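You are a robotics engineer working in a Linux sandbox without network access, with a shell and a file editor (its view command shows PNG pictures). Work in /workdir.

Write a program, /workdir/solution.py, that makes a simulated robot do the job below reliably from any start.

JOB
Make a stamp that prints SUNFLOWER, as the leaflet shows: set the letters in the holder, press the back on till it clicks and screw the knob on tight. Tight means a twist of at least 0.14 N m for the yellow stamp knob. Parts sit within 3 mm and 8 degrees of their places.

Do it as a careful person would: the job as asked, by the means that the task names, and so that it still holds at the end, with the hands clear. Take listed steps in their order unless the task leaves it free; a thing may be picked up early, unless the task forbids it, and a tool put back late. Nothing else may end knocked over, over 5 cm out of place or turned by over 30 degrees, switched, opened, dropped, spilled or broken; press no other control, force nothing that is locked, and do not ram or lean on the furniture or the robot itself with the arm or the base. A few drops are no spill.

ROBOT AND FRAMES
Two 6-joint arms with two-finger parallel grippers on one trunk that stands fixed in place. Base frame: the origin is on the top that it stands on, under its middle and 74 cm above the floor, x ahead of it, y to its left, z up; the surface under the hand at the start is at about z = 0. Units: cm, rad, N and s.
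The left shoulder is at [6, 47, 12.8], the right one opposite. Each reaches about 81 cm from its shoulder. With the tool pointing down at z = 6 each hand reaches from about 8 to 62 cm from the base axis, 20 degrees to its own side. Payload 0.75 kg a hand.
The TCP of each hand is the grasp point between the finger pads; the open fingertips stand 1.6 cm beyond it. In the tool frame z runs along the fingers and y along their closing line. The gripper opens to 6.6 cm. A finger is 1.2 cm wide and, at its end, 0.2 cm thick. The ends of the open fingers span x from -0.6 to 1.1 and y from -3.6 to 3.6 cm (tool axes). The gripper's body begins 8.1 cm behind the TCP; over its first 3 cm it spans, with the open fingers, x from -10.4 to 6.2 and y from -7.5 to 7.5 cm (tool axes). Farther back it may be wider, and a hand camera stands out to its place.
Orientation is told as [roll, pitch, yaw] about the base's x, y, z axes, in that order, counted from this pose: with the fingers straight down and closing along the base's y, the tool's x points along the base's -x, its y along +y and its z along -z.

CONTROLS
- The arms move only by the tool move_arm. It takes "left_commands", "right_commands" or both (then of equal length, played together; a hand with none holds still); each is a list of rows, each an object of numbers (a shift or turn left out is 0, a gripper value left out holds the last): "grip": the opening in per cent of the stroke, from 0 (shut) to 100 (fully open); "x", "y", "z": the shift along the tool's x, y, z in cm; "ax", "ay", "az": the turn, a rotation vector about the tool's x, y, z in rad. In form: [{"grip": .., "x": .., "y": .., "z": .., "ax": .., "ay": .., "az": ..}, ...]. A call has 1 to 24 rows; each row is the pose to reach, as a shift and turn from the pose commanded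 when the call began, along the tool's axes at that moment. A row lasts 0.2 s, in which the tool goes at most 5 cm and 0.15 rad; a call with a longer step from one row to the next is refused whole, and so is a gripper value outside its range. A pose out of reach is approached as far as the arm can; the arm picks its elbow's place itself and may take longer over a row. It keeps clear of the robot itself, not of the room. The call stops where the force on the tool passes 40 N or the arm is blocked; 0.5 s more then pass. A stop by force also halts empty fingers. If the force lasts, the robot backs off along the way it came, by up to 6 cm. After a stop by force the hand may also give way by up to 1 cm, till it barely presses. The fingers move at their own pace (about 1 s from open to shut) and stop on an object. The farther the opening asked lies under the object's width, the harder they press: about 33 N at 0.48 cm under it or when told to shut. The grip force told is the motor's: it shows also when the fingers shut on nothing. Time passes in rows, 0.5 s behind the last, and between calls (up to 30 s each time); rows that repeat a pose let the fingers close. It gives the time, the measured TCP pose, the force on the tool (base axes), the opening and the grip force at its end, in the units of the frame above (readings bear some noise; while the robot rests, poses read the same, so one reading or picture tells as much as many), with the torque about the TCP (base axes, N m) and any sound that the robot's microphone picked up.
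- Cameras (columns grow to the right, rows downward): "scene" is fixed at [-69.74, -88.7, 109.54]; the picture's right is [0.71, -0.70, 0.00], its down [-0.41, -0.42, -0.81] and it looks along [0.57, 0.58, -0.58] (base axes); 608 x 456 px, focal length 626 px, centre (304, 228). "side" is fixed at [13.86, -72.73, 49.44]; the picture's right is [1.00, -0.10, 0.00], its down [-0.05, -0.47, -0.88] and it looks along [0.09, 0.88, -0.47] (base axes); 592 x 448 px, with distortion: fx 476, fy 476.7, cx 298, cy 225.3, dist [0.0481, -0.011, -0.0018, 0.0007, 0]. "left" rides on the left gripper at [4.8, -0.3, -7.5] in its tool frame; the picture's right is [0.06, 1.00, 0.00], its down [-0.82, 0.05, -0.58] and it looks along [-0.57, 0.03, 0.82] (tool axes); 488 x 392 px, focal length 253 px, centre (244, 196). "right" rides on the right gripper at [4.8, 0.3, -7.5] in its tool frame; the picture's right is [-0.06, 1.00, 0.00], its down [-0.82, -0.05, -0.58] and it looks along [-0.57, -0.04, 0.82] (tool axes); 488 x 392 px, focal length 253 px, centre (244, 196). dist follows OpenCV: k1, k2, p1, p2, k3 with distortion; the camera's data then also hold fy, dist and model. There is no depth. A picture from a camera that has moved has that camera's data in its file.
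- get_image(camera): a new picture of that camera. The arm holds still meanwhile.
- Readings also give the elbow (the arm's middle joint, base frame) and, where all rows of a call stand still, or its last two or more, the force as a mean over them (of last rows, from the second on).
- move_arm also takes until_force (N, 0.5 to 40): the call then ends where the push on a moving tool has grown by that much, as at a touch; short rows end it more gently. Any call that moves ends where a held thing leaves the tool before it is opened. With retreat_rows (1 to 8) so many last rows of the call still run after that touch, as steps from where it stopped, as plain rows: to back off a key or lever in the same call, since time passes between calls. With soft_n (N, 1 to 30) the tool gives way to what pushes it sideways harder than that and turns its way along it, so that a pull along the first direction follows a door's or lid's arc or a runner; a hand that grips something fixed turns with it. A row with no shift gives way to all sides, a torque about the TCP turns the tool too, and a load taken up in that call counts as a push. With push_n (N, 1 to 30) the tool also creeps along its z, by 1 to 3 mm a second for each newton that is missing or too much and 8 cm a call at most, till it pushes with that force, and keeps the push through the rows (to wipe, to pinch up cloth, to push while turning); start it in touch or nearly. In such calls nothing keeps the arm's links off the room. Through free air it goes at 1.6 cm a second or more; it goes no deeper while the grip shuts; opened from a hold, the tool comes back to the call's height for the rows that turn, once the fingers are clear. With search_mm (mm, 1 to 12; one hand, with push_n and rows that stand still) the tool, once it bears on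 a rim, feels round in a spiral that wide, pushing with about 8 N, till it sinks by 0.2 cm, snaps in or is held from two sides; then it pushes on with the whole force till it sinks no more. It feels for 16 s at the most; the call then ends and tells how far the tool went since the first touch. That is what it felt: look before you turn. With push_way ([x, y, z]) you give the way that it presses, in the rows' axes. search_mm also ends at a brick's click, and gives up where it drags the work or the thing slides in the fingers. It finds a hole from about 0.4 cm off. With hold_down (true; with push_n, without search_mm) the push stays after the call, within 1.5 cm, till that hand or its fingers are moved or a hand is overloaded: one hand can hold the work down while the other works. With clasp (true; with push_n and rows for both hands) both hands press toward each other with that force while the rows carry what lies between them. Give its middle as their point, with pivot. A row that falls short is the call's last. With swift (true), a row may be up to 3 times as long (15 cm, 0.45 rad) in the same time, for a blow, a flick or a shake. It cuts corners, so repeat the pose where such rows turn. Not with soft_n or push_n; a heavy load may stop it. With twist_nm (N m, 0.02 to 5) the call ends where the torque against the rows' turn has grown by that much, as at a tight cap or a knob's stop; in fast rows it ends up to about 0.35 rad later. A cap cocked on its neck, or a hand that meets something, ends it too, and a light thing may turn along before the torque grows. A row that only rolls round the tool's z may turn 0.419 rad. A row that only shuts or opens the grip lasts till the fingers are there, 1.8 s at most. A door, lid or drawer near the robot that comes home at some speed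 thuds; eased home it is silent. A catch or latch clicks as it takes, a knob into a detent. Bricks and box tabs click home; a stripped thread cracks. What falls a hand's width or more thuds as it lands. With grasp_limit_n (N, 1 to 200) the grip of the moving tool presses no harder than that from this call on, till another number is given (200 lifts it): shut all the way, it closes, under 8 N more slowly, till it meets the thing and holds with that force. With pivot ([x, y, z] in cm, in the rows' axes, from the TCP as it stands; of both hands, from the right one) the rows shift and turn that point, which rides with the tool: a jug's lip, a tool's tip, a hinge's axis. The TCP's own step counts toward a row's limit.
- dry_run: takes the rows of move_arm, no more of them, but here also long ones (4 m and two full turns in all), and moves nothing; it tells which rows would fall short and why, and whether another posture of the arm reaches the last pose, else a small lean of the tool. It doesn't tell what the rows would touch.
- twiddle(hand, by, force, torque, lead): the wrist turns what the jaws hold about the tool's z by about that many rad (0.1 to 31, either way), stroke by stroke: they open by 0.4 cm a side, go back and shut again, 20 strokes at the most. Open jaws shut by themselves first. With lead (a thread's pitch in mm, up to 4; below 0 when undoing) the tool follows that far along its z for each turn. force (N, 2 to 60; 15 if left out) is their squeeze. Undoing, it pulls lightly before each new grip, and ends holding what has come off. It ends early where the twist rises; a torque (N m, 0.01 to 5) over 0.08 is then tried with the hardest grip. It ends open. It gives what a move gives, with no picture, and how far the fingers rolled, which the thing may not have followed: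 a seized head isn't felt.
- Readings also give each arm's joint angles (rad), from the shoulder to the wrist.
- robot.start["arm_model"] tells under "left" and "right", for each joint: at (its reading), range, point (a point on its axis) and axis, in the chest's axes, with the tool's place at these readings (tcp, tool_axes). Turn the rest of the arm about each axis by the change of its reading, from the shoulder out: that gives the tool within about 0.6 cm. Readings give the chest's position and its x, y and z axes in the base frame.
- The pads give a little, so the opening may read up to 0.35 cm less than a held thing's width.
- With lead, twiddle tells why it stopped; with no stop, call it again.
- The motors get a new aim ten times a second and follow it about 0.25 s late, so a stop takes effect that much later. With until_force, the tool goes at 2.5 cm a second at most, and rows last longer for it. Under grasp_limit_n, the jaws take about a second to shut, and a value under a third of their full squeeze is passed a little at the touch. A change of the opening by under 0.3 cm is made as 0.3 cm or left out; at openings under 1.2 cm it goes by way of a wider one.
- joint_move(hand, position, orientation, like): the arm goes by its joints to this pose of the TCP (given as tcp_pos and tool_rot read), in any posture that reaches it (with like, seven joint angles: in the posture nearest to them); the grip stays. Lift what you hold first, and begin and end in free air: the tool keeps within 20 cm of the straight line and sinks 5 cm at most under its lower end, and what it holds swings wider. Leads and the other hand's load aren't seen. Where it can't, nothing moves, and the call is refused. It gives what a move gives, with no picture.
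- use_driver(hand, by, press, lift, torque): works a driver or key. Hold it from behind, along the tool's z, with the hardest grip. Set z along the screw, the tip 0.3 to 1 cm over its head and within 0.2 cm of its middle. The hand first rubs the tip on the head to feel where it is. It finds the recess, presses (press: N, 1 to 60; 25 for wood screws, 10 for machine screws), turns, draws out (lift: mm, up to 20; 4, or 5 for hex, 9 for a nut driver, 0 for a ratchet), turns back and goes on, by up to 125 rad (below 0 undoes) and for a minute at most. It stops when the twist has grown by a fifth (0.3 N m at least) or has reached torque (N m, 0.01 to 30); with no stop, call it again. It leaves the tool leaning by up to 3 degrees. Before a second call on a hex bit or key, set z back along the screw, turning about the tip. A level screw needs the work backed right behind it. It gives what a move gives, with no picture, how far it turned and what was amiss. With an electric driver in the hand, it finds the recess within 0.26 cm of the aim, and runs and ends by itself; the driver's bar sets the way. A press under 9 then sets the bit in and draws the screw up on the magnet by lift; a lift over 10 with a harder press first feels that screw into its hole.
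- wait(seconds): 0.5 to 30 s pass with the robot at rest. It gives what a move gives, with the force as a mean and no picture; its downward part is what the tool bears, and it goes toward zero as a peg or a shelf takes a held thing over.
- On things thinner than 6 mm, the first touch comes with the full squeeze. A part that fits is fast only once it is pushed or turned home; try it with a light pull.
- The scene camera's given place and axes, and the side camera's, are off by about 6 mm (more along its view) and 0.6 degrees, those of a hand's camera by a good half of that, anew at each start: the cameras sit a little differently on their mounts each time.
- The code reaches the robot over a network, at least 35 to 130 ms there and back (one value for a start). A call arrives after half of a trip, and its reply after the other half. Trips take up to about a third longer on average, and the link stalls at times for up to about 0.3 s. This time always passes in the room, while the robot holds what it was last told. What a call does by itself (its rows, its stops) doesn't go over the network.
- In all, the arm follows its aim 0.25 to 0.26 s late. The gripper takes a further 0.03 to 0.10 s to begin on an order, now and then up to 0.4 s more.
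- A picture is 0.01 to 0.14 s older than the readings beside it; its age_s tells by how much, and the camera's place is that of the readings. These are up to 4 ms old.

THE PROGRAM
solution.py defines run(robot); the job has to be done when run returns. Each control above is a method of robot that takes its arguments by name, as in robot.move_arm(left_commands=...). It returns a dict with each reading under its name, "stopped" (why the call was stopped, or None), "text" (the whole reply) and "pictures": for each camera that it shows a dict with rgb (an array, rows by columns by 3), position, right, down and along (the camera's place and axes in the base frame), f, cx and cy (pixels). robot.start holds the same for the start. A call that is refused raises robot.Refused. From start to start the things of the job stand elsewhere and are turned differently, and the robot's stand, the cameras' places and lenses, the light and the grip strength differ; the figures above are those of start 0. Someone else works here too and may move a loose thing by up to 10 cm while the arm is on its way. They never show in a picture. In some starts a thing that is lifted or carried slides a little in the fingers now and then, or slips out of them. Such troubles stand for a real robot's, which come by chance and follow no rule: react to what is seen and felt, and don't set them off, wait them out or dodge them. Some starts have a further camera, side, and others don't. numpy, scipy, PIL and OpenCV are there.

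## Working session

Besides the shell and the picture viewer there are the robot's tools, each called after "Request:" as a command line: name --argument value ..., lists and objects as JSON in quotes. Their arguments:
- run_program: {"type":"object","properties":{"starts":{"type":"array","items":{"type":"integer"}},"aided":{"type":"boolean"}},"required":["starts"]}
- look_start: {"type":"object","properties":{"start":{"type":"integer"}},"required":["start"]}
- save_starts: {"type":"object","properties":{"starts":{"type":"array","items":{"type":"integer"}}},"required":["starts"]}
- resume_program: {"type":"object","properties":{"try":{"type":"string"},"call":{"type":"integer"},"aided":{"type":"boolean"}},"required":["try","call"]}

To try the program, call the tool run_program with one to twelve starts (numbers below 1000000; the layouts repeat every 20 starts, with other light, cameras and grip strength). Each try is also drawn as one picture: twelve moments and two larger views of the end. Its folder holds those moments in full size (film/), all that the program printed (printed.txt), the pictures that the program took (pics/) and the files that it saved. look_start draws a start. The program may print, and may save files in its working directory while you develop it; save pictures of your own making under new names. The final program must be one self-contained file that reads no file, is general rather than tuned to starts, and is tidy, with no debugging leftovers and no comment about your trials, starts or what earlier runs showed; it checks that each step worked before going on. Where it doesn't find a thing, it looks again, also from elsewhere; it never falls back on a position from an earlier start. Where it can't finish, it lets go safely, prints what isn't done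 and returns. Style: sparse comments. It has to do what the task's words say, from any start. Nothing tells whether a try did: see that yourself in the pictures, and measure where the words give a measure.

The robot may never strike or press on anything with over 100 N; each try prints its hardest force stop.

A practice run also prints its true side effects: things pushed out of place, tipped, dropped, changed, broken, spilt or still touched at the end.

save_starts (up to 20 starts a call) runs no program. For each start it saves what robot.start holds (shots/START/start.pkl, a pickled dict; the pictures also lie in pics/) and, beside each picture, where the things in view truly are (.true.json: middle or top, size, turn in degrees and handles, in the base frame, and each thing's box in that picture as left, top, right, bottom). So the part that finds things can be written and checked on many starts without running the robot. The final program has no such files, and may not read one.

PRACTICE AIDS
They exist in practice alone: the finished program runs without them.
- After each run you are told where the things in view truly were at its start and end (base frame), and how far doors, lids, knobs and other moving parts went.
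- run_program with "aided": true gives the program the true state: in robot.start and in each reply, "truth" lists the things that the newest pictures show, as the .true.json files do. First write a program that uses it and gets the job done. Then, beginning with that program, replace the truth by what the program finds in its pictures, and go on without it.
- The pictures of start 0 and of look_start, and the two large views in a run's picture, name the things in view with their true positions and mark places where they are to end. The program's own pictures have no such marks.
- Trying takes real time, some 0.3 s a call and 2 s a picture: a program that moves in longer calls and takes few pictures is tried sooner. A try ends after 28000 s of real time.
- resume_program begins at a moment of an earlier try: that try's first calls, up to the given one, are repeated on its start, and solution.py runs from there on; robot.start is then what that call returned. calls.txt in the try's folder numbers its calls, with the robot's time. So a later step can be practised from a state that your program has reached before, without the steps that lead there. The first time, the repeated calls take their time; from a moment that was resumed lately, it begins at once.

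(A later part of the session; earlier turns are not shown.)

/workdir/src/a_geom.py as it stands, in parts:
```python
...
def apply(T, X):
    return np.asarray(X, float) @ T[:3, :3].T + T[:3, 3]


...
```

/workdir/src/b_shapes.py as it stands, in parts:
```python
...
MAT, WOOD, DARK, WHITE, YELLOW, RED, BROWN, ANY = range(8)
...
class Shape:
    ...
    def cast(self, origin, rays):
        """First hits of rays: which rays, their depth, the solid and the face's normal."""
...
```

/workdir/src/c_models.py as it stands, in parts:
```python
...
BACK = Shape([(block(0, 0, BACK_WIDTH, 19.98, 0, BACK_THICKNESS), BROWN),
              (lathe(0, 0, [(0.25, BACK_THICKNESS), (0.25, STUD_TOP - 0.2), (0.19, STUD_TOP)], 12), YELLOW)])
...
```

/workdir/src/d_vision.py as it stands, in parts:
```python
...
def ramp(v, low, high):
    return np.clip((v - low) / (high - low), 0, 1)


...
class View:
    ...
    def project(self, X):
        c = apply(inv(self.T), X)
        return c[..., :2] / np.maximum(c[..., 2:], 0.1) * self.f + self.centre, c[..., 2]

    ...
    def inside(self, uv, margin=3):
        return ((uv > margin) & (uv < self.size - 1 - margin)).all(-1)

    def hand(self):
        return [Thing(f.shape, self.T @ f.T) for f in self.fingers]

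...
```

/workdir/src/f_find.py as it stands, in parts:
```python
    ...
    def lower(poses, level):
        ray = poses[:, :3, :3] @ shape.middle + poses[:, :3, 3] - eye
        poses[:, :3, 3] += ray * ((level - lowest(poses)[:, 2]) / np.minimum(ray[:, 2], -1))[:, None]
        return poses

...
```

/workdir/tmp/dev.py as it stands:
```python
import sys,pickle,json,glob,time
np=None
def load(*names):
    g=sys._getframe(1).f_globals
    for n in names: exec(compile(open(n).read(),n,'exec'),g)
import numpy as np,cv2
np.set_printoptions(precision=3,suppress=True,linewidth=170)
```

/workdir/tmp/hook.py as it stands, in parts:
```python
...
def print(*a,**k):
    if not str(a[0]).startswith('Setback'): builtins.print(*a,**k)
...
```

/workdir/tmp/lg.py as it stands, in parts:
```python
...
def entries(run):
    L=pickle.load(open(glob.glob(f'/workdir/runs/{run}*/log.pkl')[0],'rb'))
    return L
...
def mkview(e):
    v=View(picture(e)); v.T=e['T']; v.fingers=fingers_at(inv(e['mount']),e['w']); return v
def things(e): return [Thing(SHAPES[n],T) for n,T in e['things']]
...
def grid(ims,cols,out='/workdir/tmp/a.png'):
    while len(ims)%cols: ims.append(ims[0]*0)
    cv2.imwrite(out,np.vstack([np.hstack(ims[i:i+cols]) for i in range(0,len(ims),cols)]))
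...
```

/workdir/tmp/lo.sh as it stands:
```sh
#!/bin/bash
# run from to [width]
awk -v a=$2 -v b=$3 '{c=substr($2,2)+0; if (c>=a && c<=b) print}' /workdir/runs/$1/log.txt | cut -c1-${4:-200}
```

View /workdir/tmp/a.png

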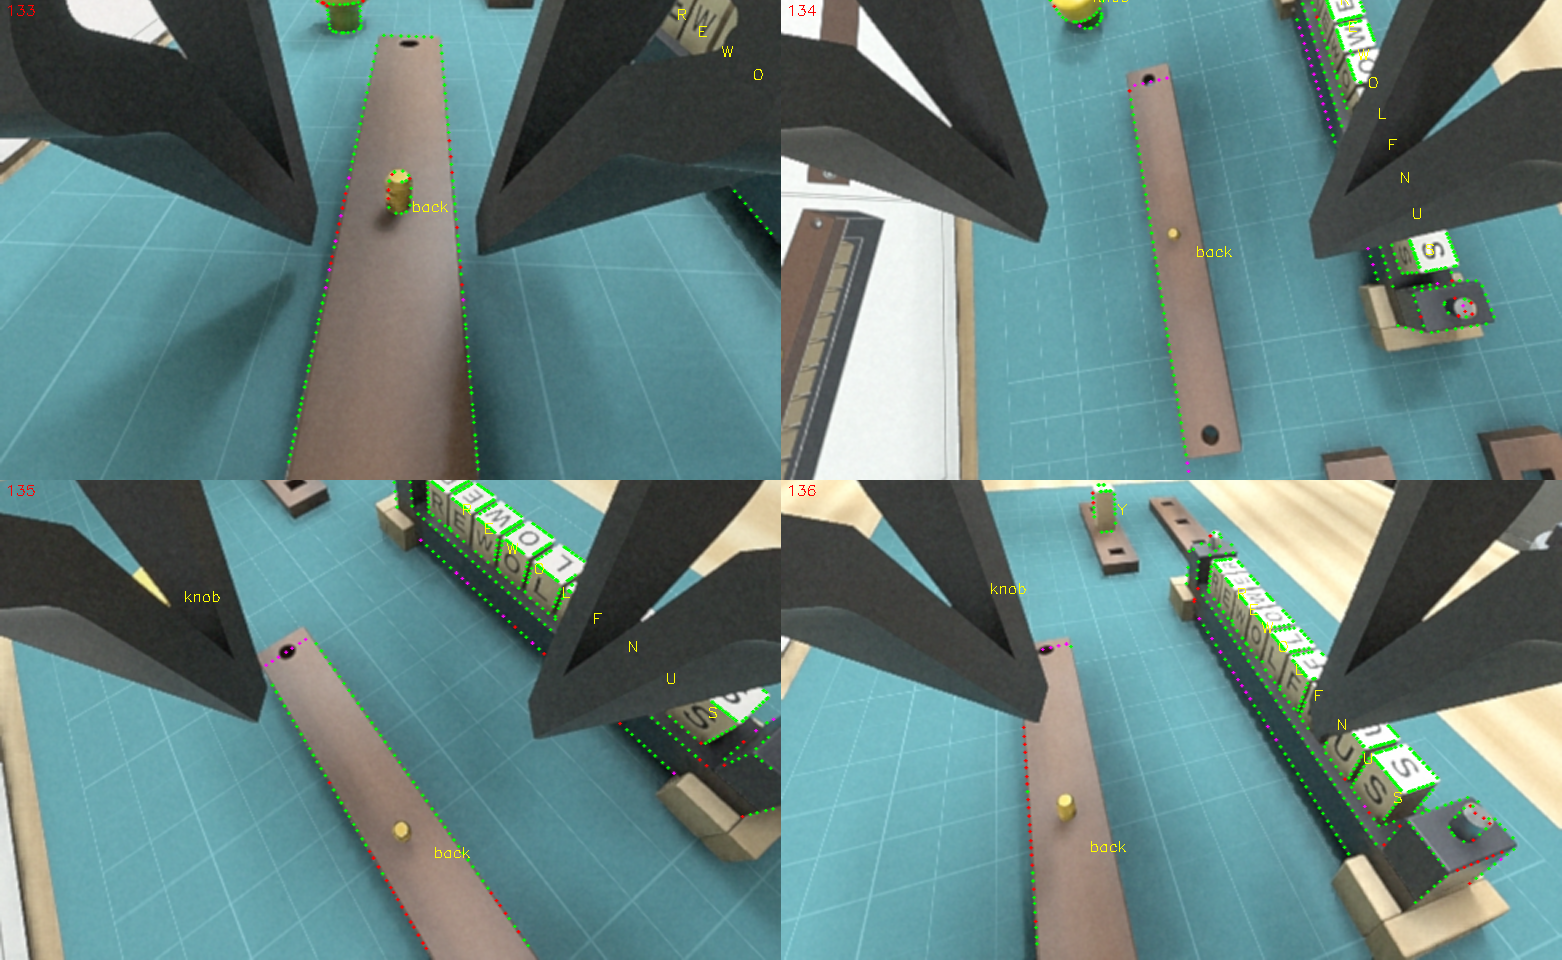

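```bash
cd /workdir; grep -E "DROP|SETBACK|PLAN" runs/025_start45/log.txt | grep -v "SETBACK DROP" | cut -c1-130 | head -60; echo; n=$(grep -n "DROP back" runs/025_start57/log.txt | head -1 | cut -d: -f1); sed -n "$((n-4)),$((n+14))p" runs/025_start57/log.txt | cut -c1-190
```

```text
   0.0 c0 PLAN S [-2.58, -10.87, 3.04] up1.00 right pitch -29.98 cost 0.0 final 0.0s
  38.9 c19 DROP S [-7.54, 6.87, 3.54]
  41.2 c21 SETBACK stopped in row 4 (right hand): the held thing left the tool; the commanded pose is now the measured one ['line'
  64.7 c34 PLAN S [-8.52, 7.22, 3.04] up1.00 left pitch -0.01 cost 0.25 final 0.1s
  76.8 c38 SETBACK it is not where it was seen ['fetch', 'g', 'pick', 'recheck']
 101.8 c49 PLAN U [-15.39, -8.21, 3.04] up1.00 left pitch -30.0 cost 0.0 final 0.0s
 132.2 c65 DROP U [-7.74, 5.24, 5.74]
 154.6 c73 PLAN N [-18.03, -19.44, 0.75] up0.00 right pitch -15.05 cost 0.25 ('stop', [3.9, -11.1, 1.6], np.float64(0.0)) 1.7s
 184.7 c85 DROP N [-0.63, -12.78, 8.91]
 194.8 c91 PLAN N [-0.02, -14.71, 1.63] up-0.00 right pitch -15.11 cost 0.5 ('stop', [7.0, -12.7, 1.6], np.float64(0.0)) 1.8s
 220.7 c108 PLAN N [4.97, -13.51, 1.64] up0.00 right pitch 30.0 cost 0.25 ('stop', [2.6, 2.3, 0.9], np.float64(1.0)) 1.0s
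 251.5 c125 PLAN N [2.67, 2.25, 3.04] up1.00 left pitch -14.99 cost 0.0 final 0.0s
 292.3 c150 PLAN F [-2.99, 26.05, 3.24] up1.00 left pitch -14.96 cost 0.0 final 0.0s
 308.8 c160 DROP F [-7.43, 1.74, 7.67]
 325.2 c170 PLAN F [-2.77, 4.66, 1.63] up-0.00 left pitch 30.07 cost 0.25 ('stop', [-0.5, -7.8, 0.9], np.float64(1.0)) 1.1s
 359.1 c188 PLAN F [-0.46, -7.67, 3.04] up1.00 right pitch -14.99 cost 0.0 final 0.0s
 585.0 c288 SETBACK it was not found ['make', 'g', 'set_letter', 'find']
 761.5 c356 SETBACK it was not found ['make', 'g', 'set_letter', 'find']
 761.5 c356 PLAN L [-18.76, -8.81, 2.16] up1.00 right pitch -30.42 cost 0.0 final 0.0s
 786.5 c369 DROP L [-7.54, 0.11, 8.29]
 797.9 c374 PLAN L [-8.93, -0.92, 5.6] up0.95 left pitch -11.38 cost 0.0 final 0.0s
 838.5 c403 PLAN O [2.25, 7.85, 1.64] up0.00 left pitch 0.33 cost 2 ('stop', [7.8, 13.7, 1.6], np.float64(0.0)) 1.4s
 868.2 c421 PLAN O [8.63, 15.52, 1.64] up0.00 left pitch 30.0 cost 0.25 ('stop', [1.7, -8.8, 0.9], np.float64(1.0)) 0.7s
 898.1 c439 PLAN O [1.82, -8.72, 3.04] up1.00 right pitch -14.99 cost 0.0 final 0.0s
 939.6 c468 PLAN W [1.48, -32.94, 3.04] up1.00 right pitch -14.88 cost 0.0 final 0.0s
 976.2 c494 PLAN e? [-20.27, 6.65, 0.76] up0.01 left pitch -30.37 cost 0.25 ('stop', [-1.4, -6.4, 1.6], np.float64(0.0)) 1.3s
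1018.3 c514 PLAN e? [-0.62, -8.14, 1.63] up-0.00 right pitch 30.0 cost 0.25 ('stop', [10.1, 0.4, 0.9], np.float64(1.0)) 0.9s
1051.7 c533 PLAN E [10.04, 0.32, 3.04] up1.00 left pitch -15.0 cost 0.0 final 0.0s
1093.5 c564 PLAN R [-13.1, -1.15, 3.04] up1.00 right pitch -15.14 cost 0.0 final 0.0s
1124.5 c576 DROP R [-7.32, -7.19, 8.09]
1322.5 c649 SETBACK it was not found ['make', 'g', 'set_letter', 'find']
1442.5 c696 PLAN R [-7.75, -6.69, 3.36] up1.00 right pitch -14.96 cost 0.5 final 0.1s
1450.2 c701 SETBACK it is not where it was seen ['fetch', 'g', 'pick', 'recheck']
1453.0 c702 PLAN S [-7.51, 7.1, 4.16] up0.99 left pitch -8.47 cost 0.0 final 0.0s
1684.2 c796 SETBACK it was not found ['make', 'g', 'set_letter', 'find']
1886.9 c872 SETBACK it was not found ['make', 'g', 'set_letter', 'find']
2098.2 c948 SETBACK it was not found ['make', 'g', 'set_letter', 'find']
2098.2 c948 PLAN R [-7.66, -7.01, 4.15] up0.99 right pitch -13.44 cost 0.0 final 0.0s
2315.3 c1042 SETBACK it was not found ['make', 'g', 'set_letter', 'find']
2537.1 c1120 SETBACK it was not found ['make', 'g', 'set_letter', 'find']
2604.2 c1144 SETBACK the arm fell short of a pose ['swing', 'follow', 'order', 'order']

 622.8 c377 look 115 l 0.5s 0.85/323 h110 mv [-0.5, -0.2, -0.4] F:1.00/f1 O:1.00/o1 back~*:0.87/1 Y:0.71/y1 L:1.00/l1 N:1.00/n1 U:0.97/u1
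 622.8 c377    picked 2.5 [-0.1, -0.0, 1.3, -0.3, -3.9, -1.2]
 625.3 c379 look 116 l 0.4s 0.88/362 h0 mv [0.4, -0.3, 0.4] back~*:0.86/1 knob:1.00/0 Y:0.89/y1
 627.9 c381 look 117 l 0.4s 0.89/371 h0 mv [0.1, 0.1, 0.2] back~*:0.82/1 knob:1.00/1 Y:0.86/y1
 630.5 c383 DROP back [-7.46, -0.04, 6.97]
 630.5 c383 SETBACK DROP back ['settle', 'follow', 'order', 'order']
 632.9 c385 >> press_back
 632.9 c385 >> scan 8
 636.2 c388 look 118 l 0.9s 0.85/660 h58 mv [-0.3, -0.7, -0.2] knob:0.95/0 Y:0.91/y1 N:0.00/n1 U:0.00/u1 LOST F:0.00/f1 LOST O:0.05/o1 LOST S:0.00/s1 LOST W:0.02/w1 LOST E:0.00/e1 LOST L:0.0
 636.2 c388 >> scan 8
 639.2 c390 look 119 l 0.7s 0.85/770 h26 mv [-0.4, 0.5, 0.1] knob:0.86/0 Y:1.00/y1 N:0.32/n1 U:0.33/u1
 639.2 c390 >> scan 8
 642.1 c392 look 120 l 0.6s 0.87/491 h19 mv [0.4, -0.3, 0.6] knob:0.98/0
 642.1 c392 >> scan 8
 646.7 c394 look 121 l 0.7s 0.88/717 h5 mv [-0.7, 0.3, -0.3] knob:0.72/0 D:0.97/d1 A:0.95/a1 LOST N:0.03/n1 LOST U:0.00/u1
 646.7 c394 >> scan 8
 651.7 c396 look 122 l 0.6s 0.90/867 h16 mv [0.8, -0.9, -0.4] knob:1.00/0 Y:0.85/y1
 651.7 c396 >> scan 8
 656.3 c398 look 123 l 0.6s 0.88/733 h12 mv [-0.4, 1.0, 0.6] knob:0.78/0 A:0.93/a1
```

```bash
cd /workdir; tmp/lo.sh 025_start45 17 48 170; tmp/lo.sh 025_start45 64 72 170;  python tmp/lg.py 025_start45 1.3 3 7 8 9 17r 18r 19r; cp tmp/a.png tmp/b.png; python tmp/lg.py 025_start57 1.3 3 118r 119r 121r 125r 140r 400r
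```

```text
  36.0 c18 look 7 r 1.5s 0.89/323 h93 mv [0.1, 0.2, 0.2] S*:0.95/s0 O:0.93/o1 back~:1.00/0
  38.9 c19 DROP S [-7.54, 6.87, 3.54]
  38.9 c19 SETBACK DROP S ['settle', 'follow', 'order', 'order']
  41.2 c21    !! stopped in row 4 (right hand): the held thing left the tool; the commanded pose is now the measured one
  41.2 c21 SETBACK stopped in row 4 (right hand): the held thing left the tool; the commanded pose is now the measured one ['line', 'follow', 'order', 'order']
  42.0 c22 >> set_letter 0
  42.0 c22 >> inspect w?
  45.9 c25 look 8 r 0.8s 0.88/847 h55 mv [1.1, 0.6, -0.0] O:0.87/o1 back~:1.00/0 y?:0.99/y1 W:1.00/w1 N:1.00/n1 +knob:0.00/1
  45.9 c25 >> scan 8
  54.1 c28 look 9 l 0.7s 0.89/616 h125 mv [1.4, -1.4, 0.4] A:0.99/a1 back~:0.95/0 R:0.85/r1 +s?:0.00/d1 +l?:0.00/e1
  54.1 c28 >> inspect s?
  57.7 c30 look 10 l 0.5s 0.94/364 h0 mv [-0.2, 1.5, 0.4] A:1.00/a1 F:1.00/f1 back~:1.00/0 D:0.98/d1
  57.7 c30 >> inspect l?
  60.9 c32 look 11 l 0.7s 0.93/638 h222 mv [-0.9, -0.7, 0.4] A:0.96/a1 F:0.97/f1 O:0.91/o1 back~:0.97/0 D:0.89/d1 e?:1.00/e1
  60.9 c32 >> scan 8
  64.7 c34 look 12 l 0.7s 0.90/637 h112 mv [0.4, -0.5, -0.2] A:0.87/a1 F:0.92/f1 O:0.89/o1 back~:0.99/0 +S:0.00/s15
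  64.7 c34 PLAN S [-8.52, 7.22, 3.04] up1.00 left pitch -0.01 cost 0.25 final 0.1s
  76.8 c38 look 13 l 0.8s 0.85/470 h178 mv [1.2, 1.0, -0.2] O:0.89/o1 y?:0.94/y1 R:1.00/r1 e?:0.97/e1 +S~:0.00/s5 LOST S:0.36/s15
  76.8 c38 SETBACK it is not where it was seen ['fetch', 'g', 'pick', 'recheck']
  76.8 c38 >> set_letter 1
  76.8 c38 >> scan 8
  81.1 c40 look 14 l 0.8s 0.89/770 h85 mv [-0.3, -0.2, -0.2] A:0.99/a1 F:0.87/f1 O:0.89/o1 back~:0.97/0 knob:1.00/1 e?:0.97/e1 S~:0.88/s5
  81.1 c40 >> scan 8
  84.5 c42 look 15 l 0.9s 0.91/528 h118 mv [-0.1, -0.0, 0.4] A:0.95/a1 O:0.81/o0 back~:0.97/0 e?:1.00/e1 S~:1.00/s5
  84.5 c42 >> scan 8
  93.5 c45 look 16 r 0.7s 0.92/720 h0 mv [0.4, 0.7, 0.5] Y:0.95/y1 W:0.91/w1 N:0.93/n1 knob:0.97/1
  93.5 c45 >> scan 8
  98.2 c47 look 17 r 0.5s 0.94/668 h0 mv [0.1, -0.1, -0.4] W:0.91/w1 knob:1.00/1
  98.2 c47 >> scan 8
 132.2 c65 DROP U [-7.74, 5.24, 5.74]
 132.2 c65 SETBACK DROP U ['settle', 'follow', 'order', 'order']
 133.4 c66 >> set_letter 1
 133.4 c66 >> scan 8
 139.4 c69 look 24 l 1.2s 0.88/615 h194 mv [0.4, -0.6, 0.0] A:0.96/a1 O:1.00/o1 back~:0.95/0 R:0.87/r1 e?:1.00/e1 S~:0.95/s1 +U:0.00/u9
 139.4 c69 >> set_letter 2
 139.4 c69 >> inspect N
```

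View /workdir/tmp/a.png

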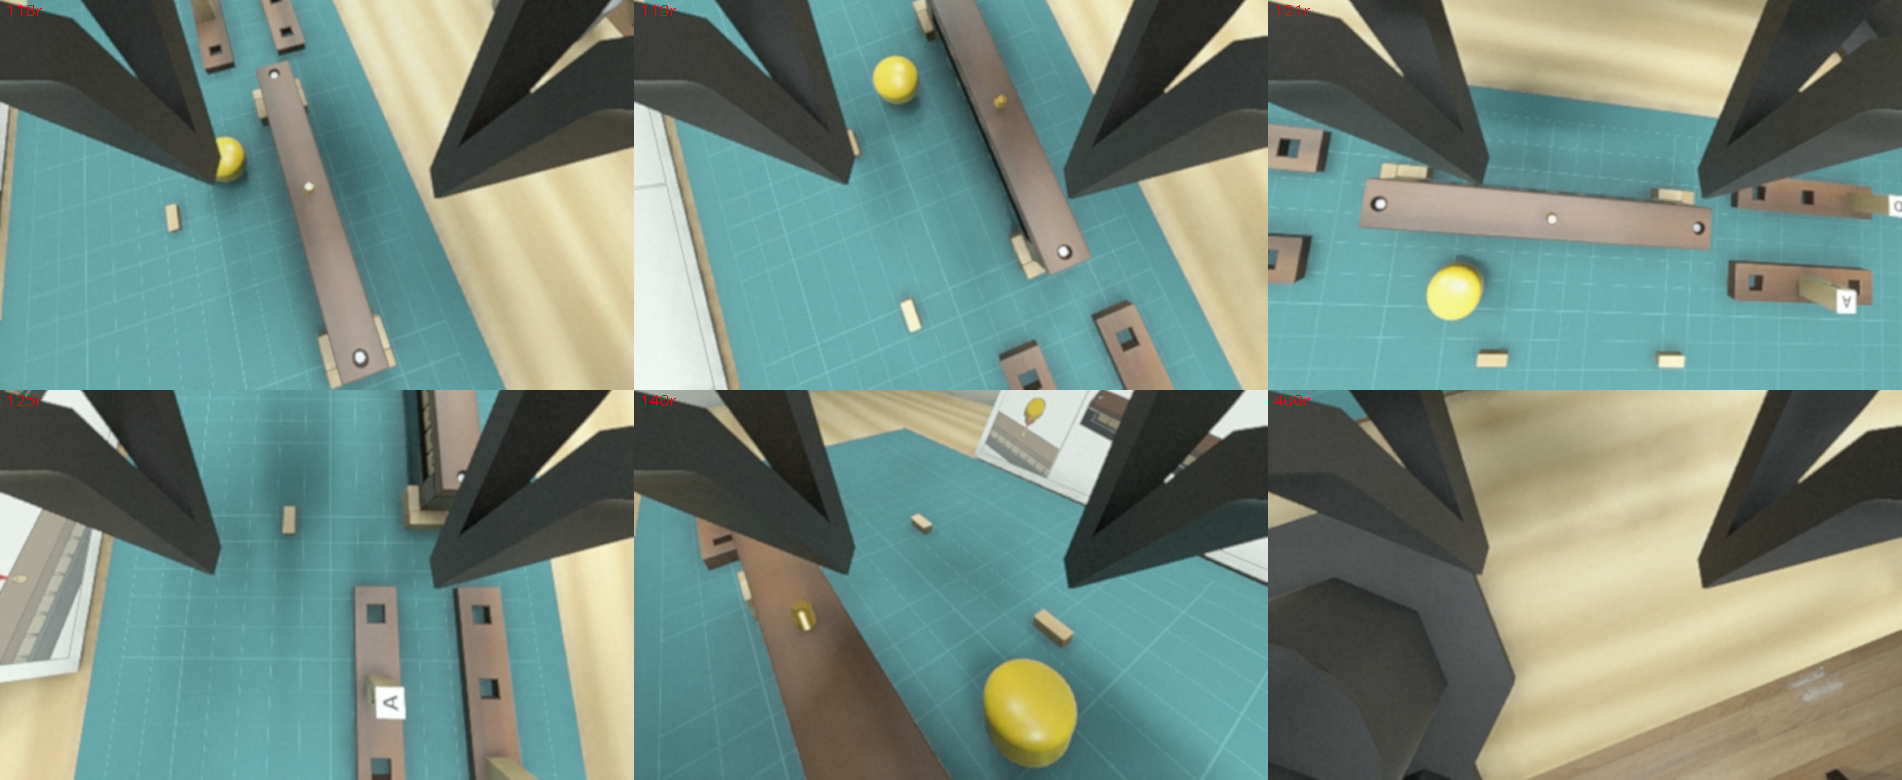

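```bash
cd /workdir; cat > tmp/q2.py <<'E'
from lg import *
L=entries(sys.argv[1]); np.set_printoptions(precision=2,suppress=True,linewidth=160)
for want in sys.argv[2:]:
    last=None
    for i,e in enumerate(L):
        tr=[v for n,v in e['truth'].items() if f'letter {want.lower()} ' in n or want in ('back','knob') and want in n]
        if not tr or e['B'] is None: continue
        c=np.r_[np.array(tr[0]['centre'])-e['B'],tr[0]['yaw']]
        if last is None or abs(c-last)[:3].max()>.15: print(want,i,'c'+e['tag'],c)
        last=c
E
python tmp/q2.py 025_start45 S U R;  python tmp/lg.py 025_start45 1.3 3 12 13 15 24 25 27r
```

```text
S 0 c0 [ -2.6 -10.9   3.1 146. ]
S 4 c12 [ -2.5 -10.9  10.  146. ]
S 5 c14 [-7.5  7.  10.3 90. ]
S 6 c16 [-7.5  6.9  7.9 90. ]
S 7 c18 [-7.5  6.9  5.9 90. ]
S 8 c25 [-7.5  7.1  4.2 90. ]
S 232 c712 [-7.6  7.2 10.2 89. ]
S 233 c714 [-7.5  7.1 10.  90. ]
S 234 c716 [-7.6  7.1  7.9 90. ]
S 235 c718 [-7.6  7.1  6.  90. ]
S 236 c724 [-7.5  7.   3.4 90. ]
U 0 c0 [ -15.4   -8.2    3.1 -144. ]
U 21 c59 [ -15.5   -8.    10.2 -144. ]
U 22 c61 [ -7.5   5.4  10.2 -90. ]
U 23 c63 [ -7.6   5.3   8.1 -91. ]
U 24 c69 [ -7.4   5.3   4.2 -90. ]
R 0 c0 [-13.1  -1.2   3.1  35. ]
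R 183 c575 [-13.2  -0.9  10.6  35. ]
R 184 c580 [ -7.7  -6.9   4.2 -90. ]
R 321 c956 [ -7.7  -7.   10.3 -90. ]
R 322 c958 [ -7.5  -7.   10.  -90. ]
R 323 c960 [ -7.6  -7.1   8.1 -90. ]
R 324 c962 [ -7.6  -7.1   6.1 -90. ]
R 325 c971 [ -7.5  -7.    3.4 -90. ]
```

View /workdir/tmp/a.png

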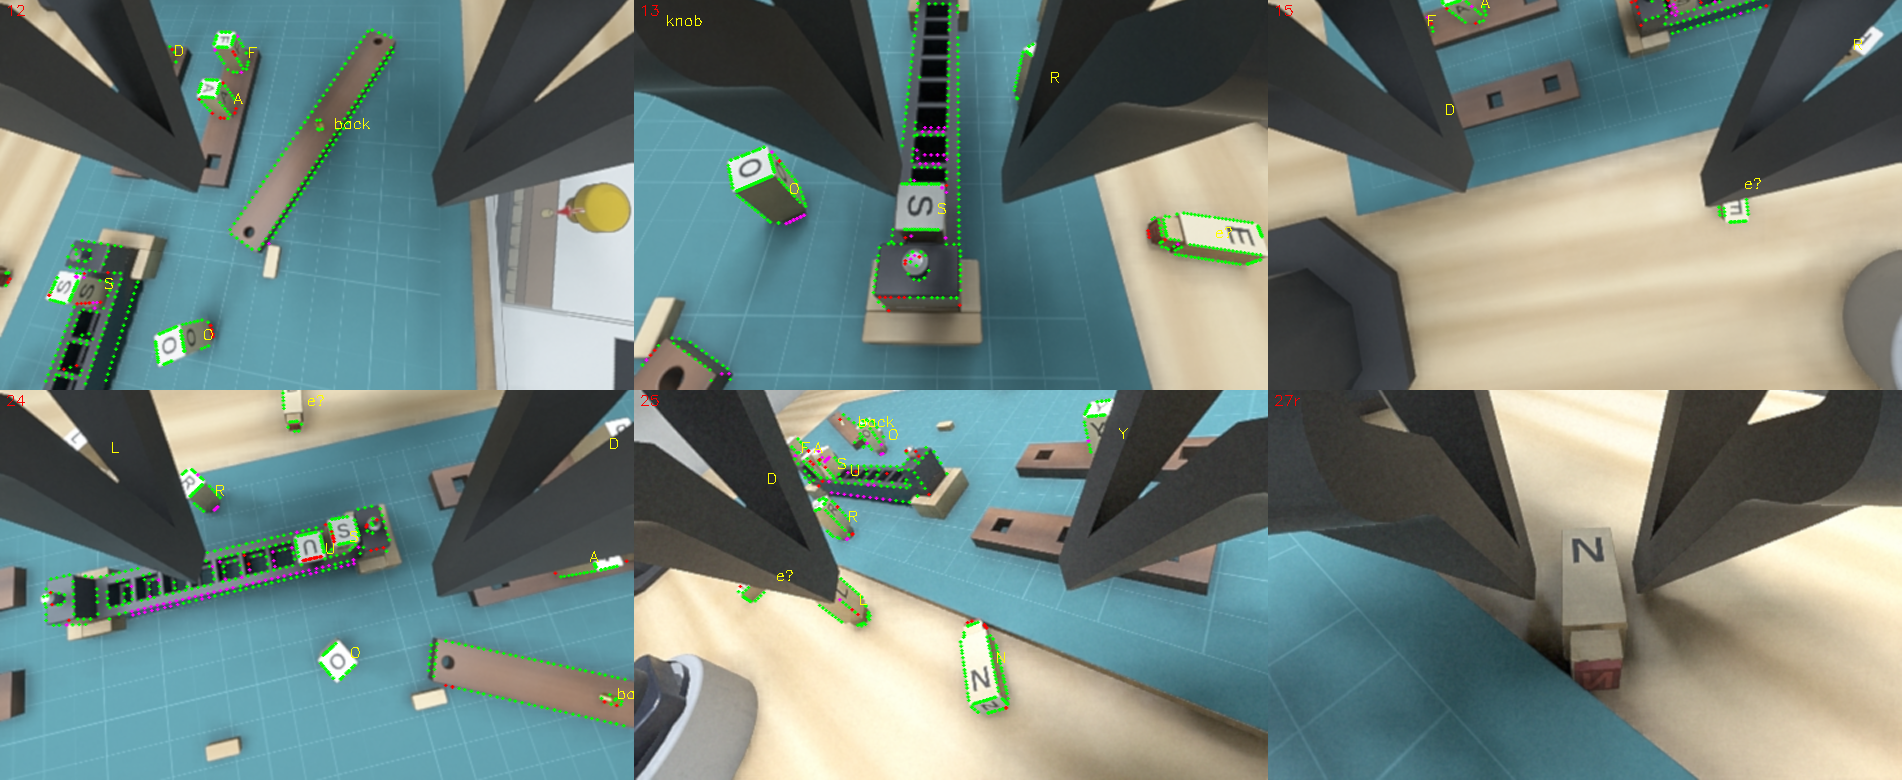

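```bash
cd /workdir; python tmp/q2.py 025_start57 back | tail -4; grep -E "PLAN|!!|SETBACK [^i]" runs/025_start57/log.txt | tail -5 | cut -c1-160; python tmp/q2.py 025_start56 F L O W E R | cut -c1-60 | awk '{printf "%s;  ", $0} NR%3==0 {print ""}'; echo; grep -E "DROP|SETBACK|PLAN" runs/025_start56/log.txt | grep -v "SETBACK DROP" | cut -c1-110 | sed -n '6,34p'
```

```text
back 116 c379 [ -7.6   0.1   8.8 -90. ]
back 117 c381 [ -7.5   0.2   7.8 -90. ]
back 118 c388 [ -7.5   0.    6.7 -90. ]
back 167 c506 [ -5.    0.3   6.3 -79. ]
 548.3 c340 SETBACK DROP R ['line', 'follow', 'order', 'order']
 609.9 c369 PLAN back [3.0, 4.0, 2.69] up1.00 left pitch -15.05 cost 0 final 0.0s
 630.5 c383 SETBACK DROP back ['settle', 'follow', 'order', 'order']
2603.8 c1157    !! left hand out of reach, approached as far as the arm can: row 15 (row 15: joint 5 at its end (1 is at the shoulder); short by 2.6 cm and 0.03
2603.8 c1157 SETBACK the arm fell short of a pose ['swing', 'follow', 'order', 'order']
F 0 c0 [ -1.7  33.4   3.1 -98. ];  F 34 c113 [ -1.8  33.5   9.8 -98. ];  F 35 c115 [ -7.7   1.6  10.4 -90. ];  
F 36 c120 [ -4.1  -0.6   1.7 129. ];  L 0 c0 [  -9.9  -14.1    3.1 -106. ];  L 47 c148 [  -9.8  -14.3   10.1 -106. ];  
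L 48 c150 [ -7.5  -0.1  10.1 -90. ];  L 49 c152 [ -7.4  -0.1   8.3 -90. ];  L 50 c155 [ -7.6  -0.1   5.9 -90. ];  
L 51 c161 [ -7.3   0.    4.2 -90. ];  L 54 c171 [ -7.3   0.1  10.1 -90. ];  L 55 c173 [ -7.5   0.1  10.3 -90. ];  
L 56 c175 [ -7.6   0.    8.1 -91. ];  L 57 c177 [ -7.5   0.1   6.2 -90. ];  L 58 c195 [ -7.5   0.    3.4 -89. ];  
O 0 c0 [   7.9   -3.5    3.1 -107. ];  O 61 c207 [   7.9   -3.5    9.8 -108. ];  O 62 c209 [ -7.6  -1.6  10.3 -89. ];  
O 63 c211 [ -7.6  -1.8   7.8 -90. ];  O 64 c218 [ -7.4  -1.7   4.2 -90. ];  O 214 c645 [ -7.4  -1.6  10.3 -88. ];  
O 215 c647 [ -7.5  -1.6  10.  -91. ];  O 216 c649 [ -7.5  -1.7   8.  -90. ];  O 217 c651 [ -7.5  -1.6   6.2 -91. ];  
O 218 c661 [ -7.5  -1.7   3.4 -91. ];  W 0 c0 [  0.4 -33.    3.1  21. ];  W 119 c361 [  0.3 -33.1   9.9  21. ];  
W 120 c366 [-2.8 -8.3  1.7 29. ];  W 125 c381 [-2.7 -8.4  8.6 29. ];  W 126 c383 [  5.6 -33.    8.2   9. ];  
W 127 c385 [  5.6 -33.    2.3   9. ];  W 128 c389 [  5.6 -33.    1.7   9. ];  W 131 c400 [  5.6 -33.    8.5  10. ];  
W 132 c402 [  8.8 -17.9   9.8 -29. ];  W 133 c404 [  9.  -17.8   3.8 -29. ];  W 134 c408 [  9.1 -17.8   3.1 -30. ];  
W 137 c418 [  9.2 -18.    9.8 -30. ];  W 138 c420 [ -7.4  -3.4  10.4 -90. ];  W 139 c422 [ -7.6  -3.7   8.  -90. ];  
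W 140 c424 [ -7.5  -3.7   6.2 -90. ];  W 141 c434 [ -7.5  -3.5   3.4 -91. ];  E 0 c0 [  -7.    24.5    3.1 -115. ];  
E 144 c444 [  -7.    24.5   10.  -115. ];  E 145 c446 [ -7.4  -5.2  10.3 -90. ];  E 146 c448 [ -7.6  -5.4   8.3 -90. ];  
E 147 c455 [ -7.4  -5.3   4.2 -90. ];  E 158 c486 [ -7.2  -5.4  10.2 -90. ];  E 159 c488 [ -7.5  -5.3  10.1 -89. ];  
E 160 c490 [ -7.5  -5.4   7.9 -90. ];  E 161 c492 [ -7.5  -5.3   5.7 -90. ];  E 162 c501 [ -7.5  -5.2   3.4 -91. ];  
R 0 c0 [-12.3  -0.9   3.1 -71. ];  R 165 c510 [-12.3  -0.8  10.2 -71. ];  R 166 c515 [-10.   -4.3   3.1 -80. ];  
R 169 c523 [ -9.9  -4.3   9.6 -81. ];  R 170 c525 [ 10.7  17.6   9.3 -29. ];  R 171 c527 [ 10.7  17.6   3.8 -29. ];  
R 172 c531 [ 10.6  17.5   3.1 -29. ];  R 175 c540 [ 10.6  17.6  10.1 -29. ];  R 176 c542 [ -7.6  -6.9  10.3 -90. ];  
R 177 c544 [ -7.5  -6.9   8.2 -90. ];  R 178 c547 [ -7.5  -7.    6.  -90. ];  R 179 c557 [ -7.5  -7.    3.4 -90. ];  

 167.2 c103 PLAN F [-1.7, 33.41, 3.04] up1.00 left pitch -14.91 cost 0.0 final 0.0s
 193.6 c116 DROP F [-7.5, 1.85, 8.14]
 249.8 c137 SETBACK no way was found to grip and place it ['make', 'g', 'set_letter', 'fetch']
 257.4 c139 SETBACK no way was found to grip and place it ['make', 'g', 'set_letter', 'fetch']
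 257.4 c139 PLAN L [-9.87, -14.09, 3.04] up1.00 right pitch -15.1 cost 0.0 final 0.0s
 287.8 c156 DROP L [-7.44, 0.05, 4.18]
 293.0 c161 PLAN L [-7.28, 0.13, 4.05] up0.99 left pitch -12.58 cost 0.0 final 0.0s
 345.4 c195 PLAN O [7.92, -3.46, 3.05] up1.00 right pitch -15.16 cost 0.0 final 0.0s
 374.8 c213 DROP O [-7.46, -1.88, 4.26]
 503.0 c276 SETBACK it was not found ['make', 'g', 'set_letter', 'find']
 703.8 c352 SETBACK it was not found ['make', 'g', 'set_letter', 'find']
 703.8 c352 PLAN W [0.44, -33.0, 3.04] up1.00 right pitch -0.1 cost 0.0 final 0.0s
 723.6 c362 DROP W [-4.88, -7.18, 7.99]
 742.0 c371 PLAN W [-2.78, -8.28, 1.63] up-0.00 right pitch -14.98 cost 0.5 ('stop', [5.9, -35.1, 1.6], np.flo
 775.4 c389 PLAN W [5.64, -32.98, 1.64] up0.00 right pitch 30.0 cost 0.25 ('stop', [9.1, -17.7, 0.9], np.float
 805.0 c408 PLAN W [9.15, -17.83, 3.04] up1.00 right pitch -15.0 cost 0.0 final 0.0s
 841.3 c434 PLAN E [-7.0, 24.5, 3.04] up1.00 left pitch -14.66 cost 0.0 final 0.0s
 871.3 c450 DROP E [-7.44, -5.28, 4.08]
 883.9 c458 PLAN E [-6.88, -5.6, 3.04] up1.00 right pitch -14.99 cost 0.25 final 0.0s
 898.5 c464 SETBACK from close by the peg reads otherwise ['fetch', 'g', 'pick', 'recheck']
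 922.1 c476 PLAN E [-7.16, -5.47, 3.95] up0.99 right pitch -10.46 cost 0.0 final 0.0s
 959.4 c501 PLAN R [-12.31, -0.82, 3.01] up1.00 left pitch -14.22 cost 0.0 final 0.0s
 981.7 c511 DROP R [-7.85, -6.83, 7.83]
 985.8 c515 PLAN R [-9.97, -4.33, 3.04] up1.00 left pitch 0.01 cost 0.0 ('stop', [10.7, 17.5, 0.9], np.float64
1012.7 c531 PLAN R [10.63, 17.52, 3.04] up1.00 left pitch -15.0 cost 0.0 final 0.0s
1052.1 c559 SETBACK no way was found to grip and place it ['make', 'g', 'set_letter', 'fetch']
1057.3 c561 SETBACK no way was found to grip and place it ['make', 'g', 'set_letter', 'fetch']
1062.7 c563 SETBACK no way was found to grip and place it ['make', 'g', 'set_letter', 'fetch']
1218.2 c628 SETBACK it was not found ['make', 'g', 'set_letter', 'find']
```

```bash
cd /workdir; cat > tmp/st.py <<'E'
from lg import *
ims=[];ms=[]
rng=np.random.default_rng(1)
for run in sorted(glob.glob('/workdir/runs/02[345]_*')):
    L=entries(run.split('/')[-1]); n=0
    for i in rng.permutation(len(L)):
        e=L[i]; sc=things(e); b=[t for t in sc if t.shape is BACK]
        if not b or b[0].T[2,2]<.9: continue
        v=mkview(e); uv,d=v.project(apply(b[0].T,(0,0,1.8)))
        if d<5 or not v.inside(uv,26) or v.cast(uv[None],sc+v.hand())[2][0]!=YELLOW: continue
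        x,y=uv.astype(int); c=lambda a:cv2.resize(a[y-20:y+20,x-20:x+20],None,fx=2.4,fy=2.4,interpolation=0)
        r,g,bl=v.colour.transpose(2,0,1)
        ims.append(np.vstack([c(v.rgb[...,::-1]),c(np.dstack([v.suits[...,BROWN],v.suits[...,YELLOW],ramp(g-bl-1.3*(r-g),0.05,0.25)])*255)]).astype(np.uint8)); n+=1
        if n==3: break
grid(ims,15)
E
python tmp/st.py
```

```text
(no output)
```

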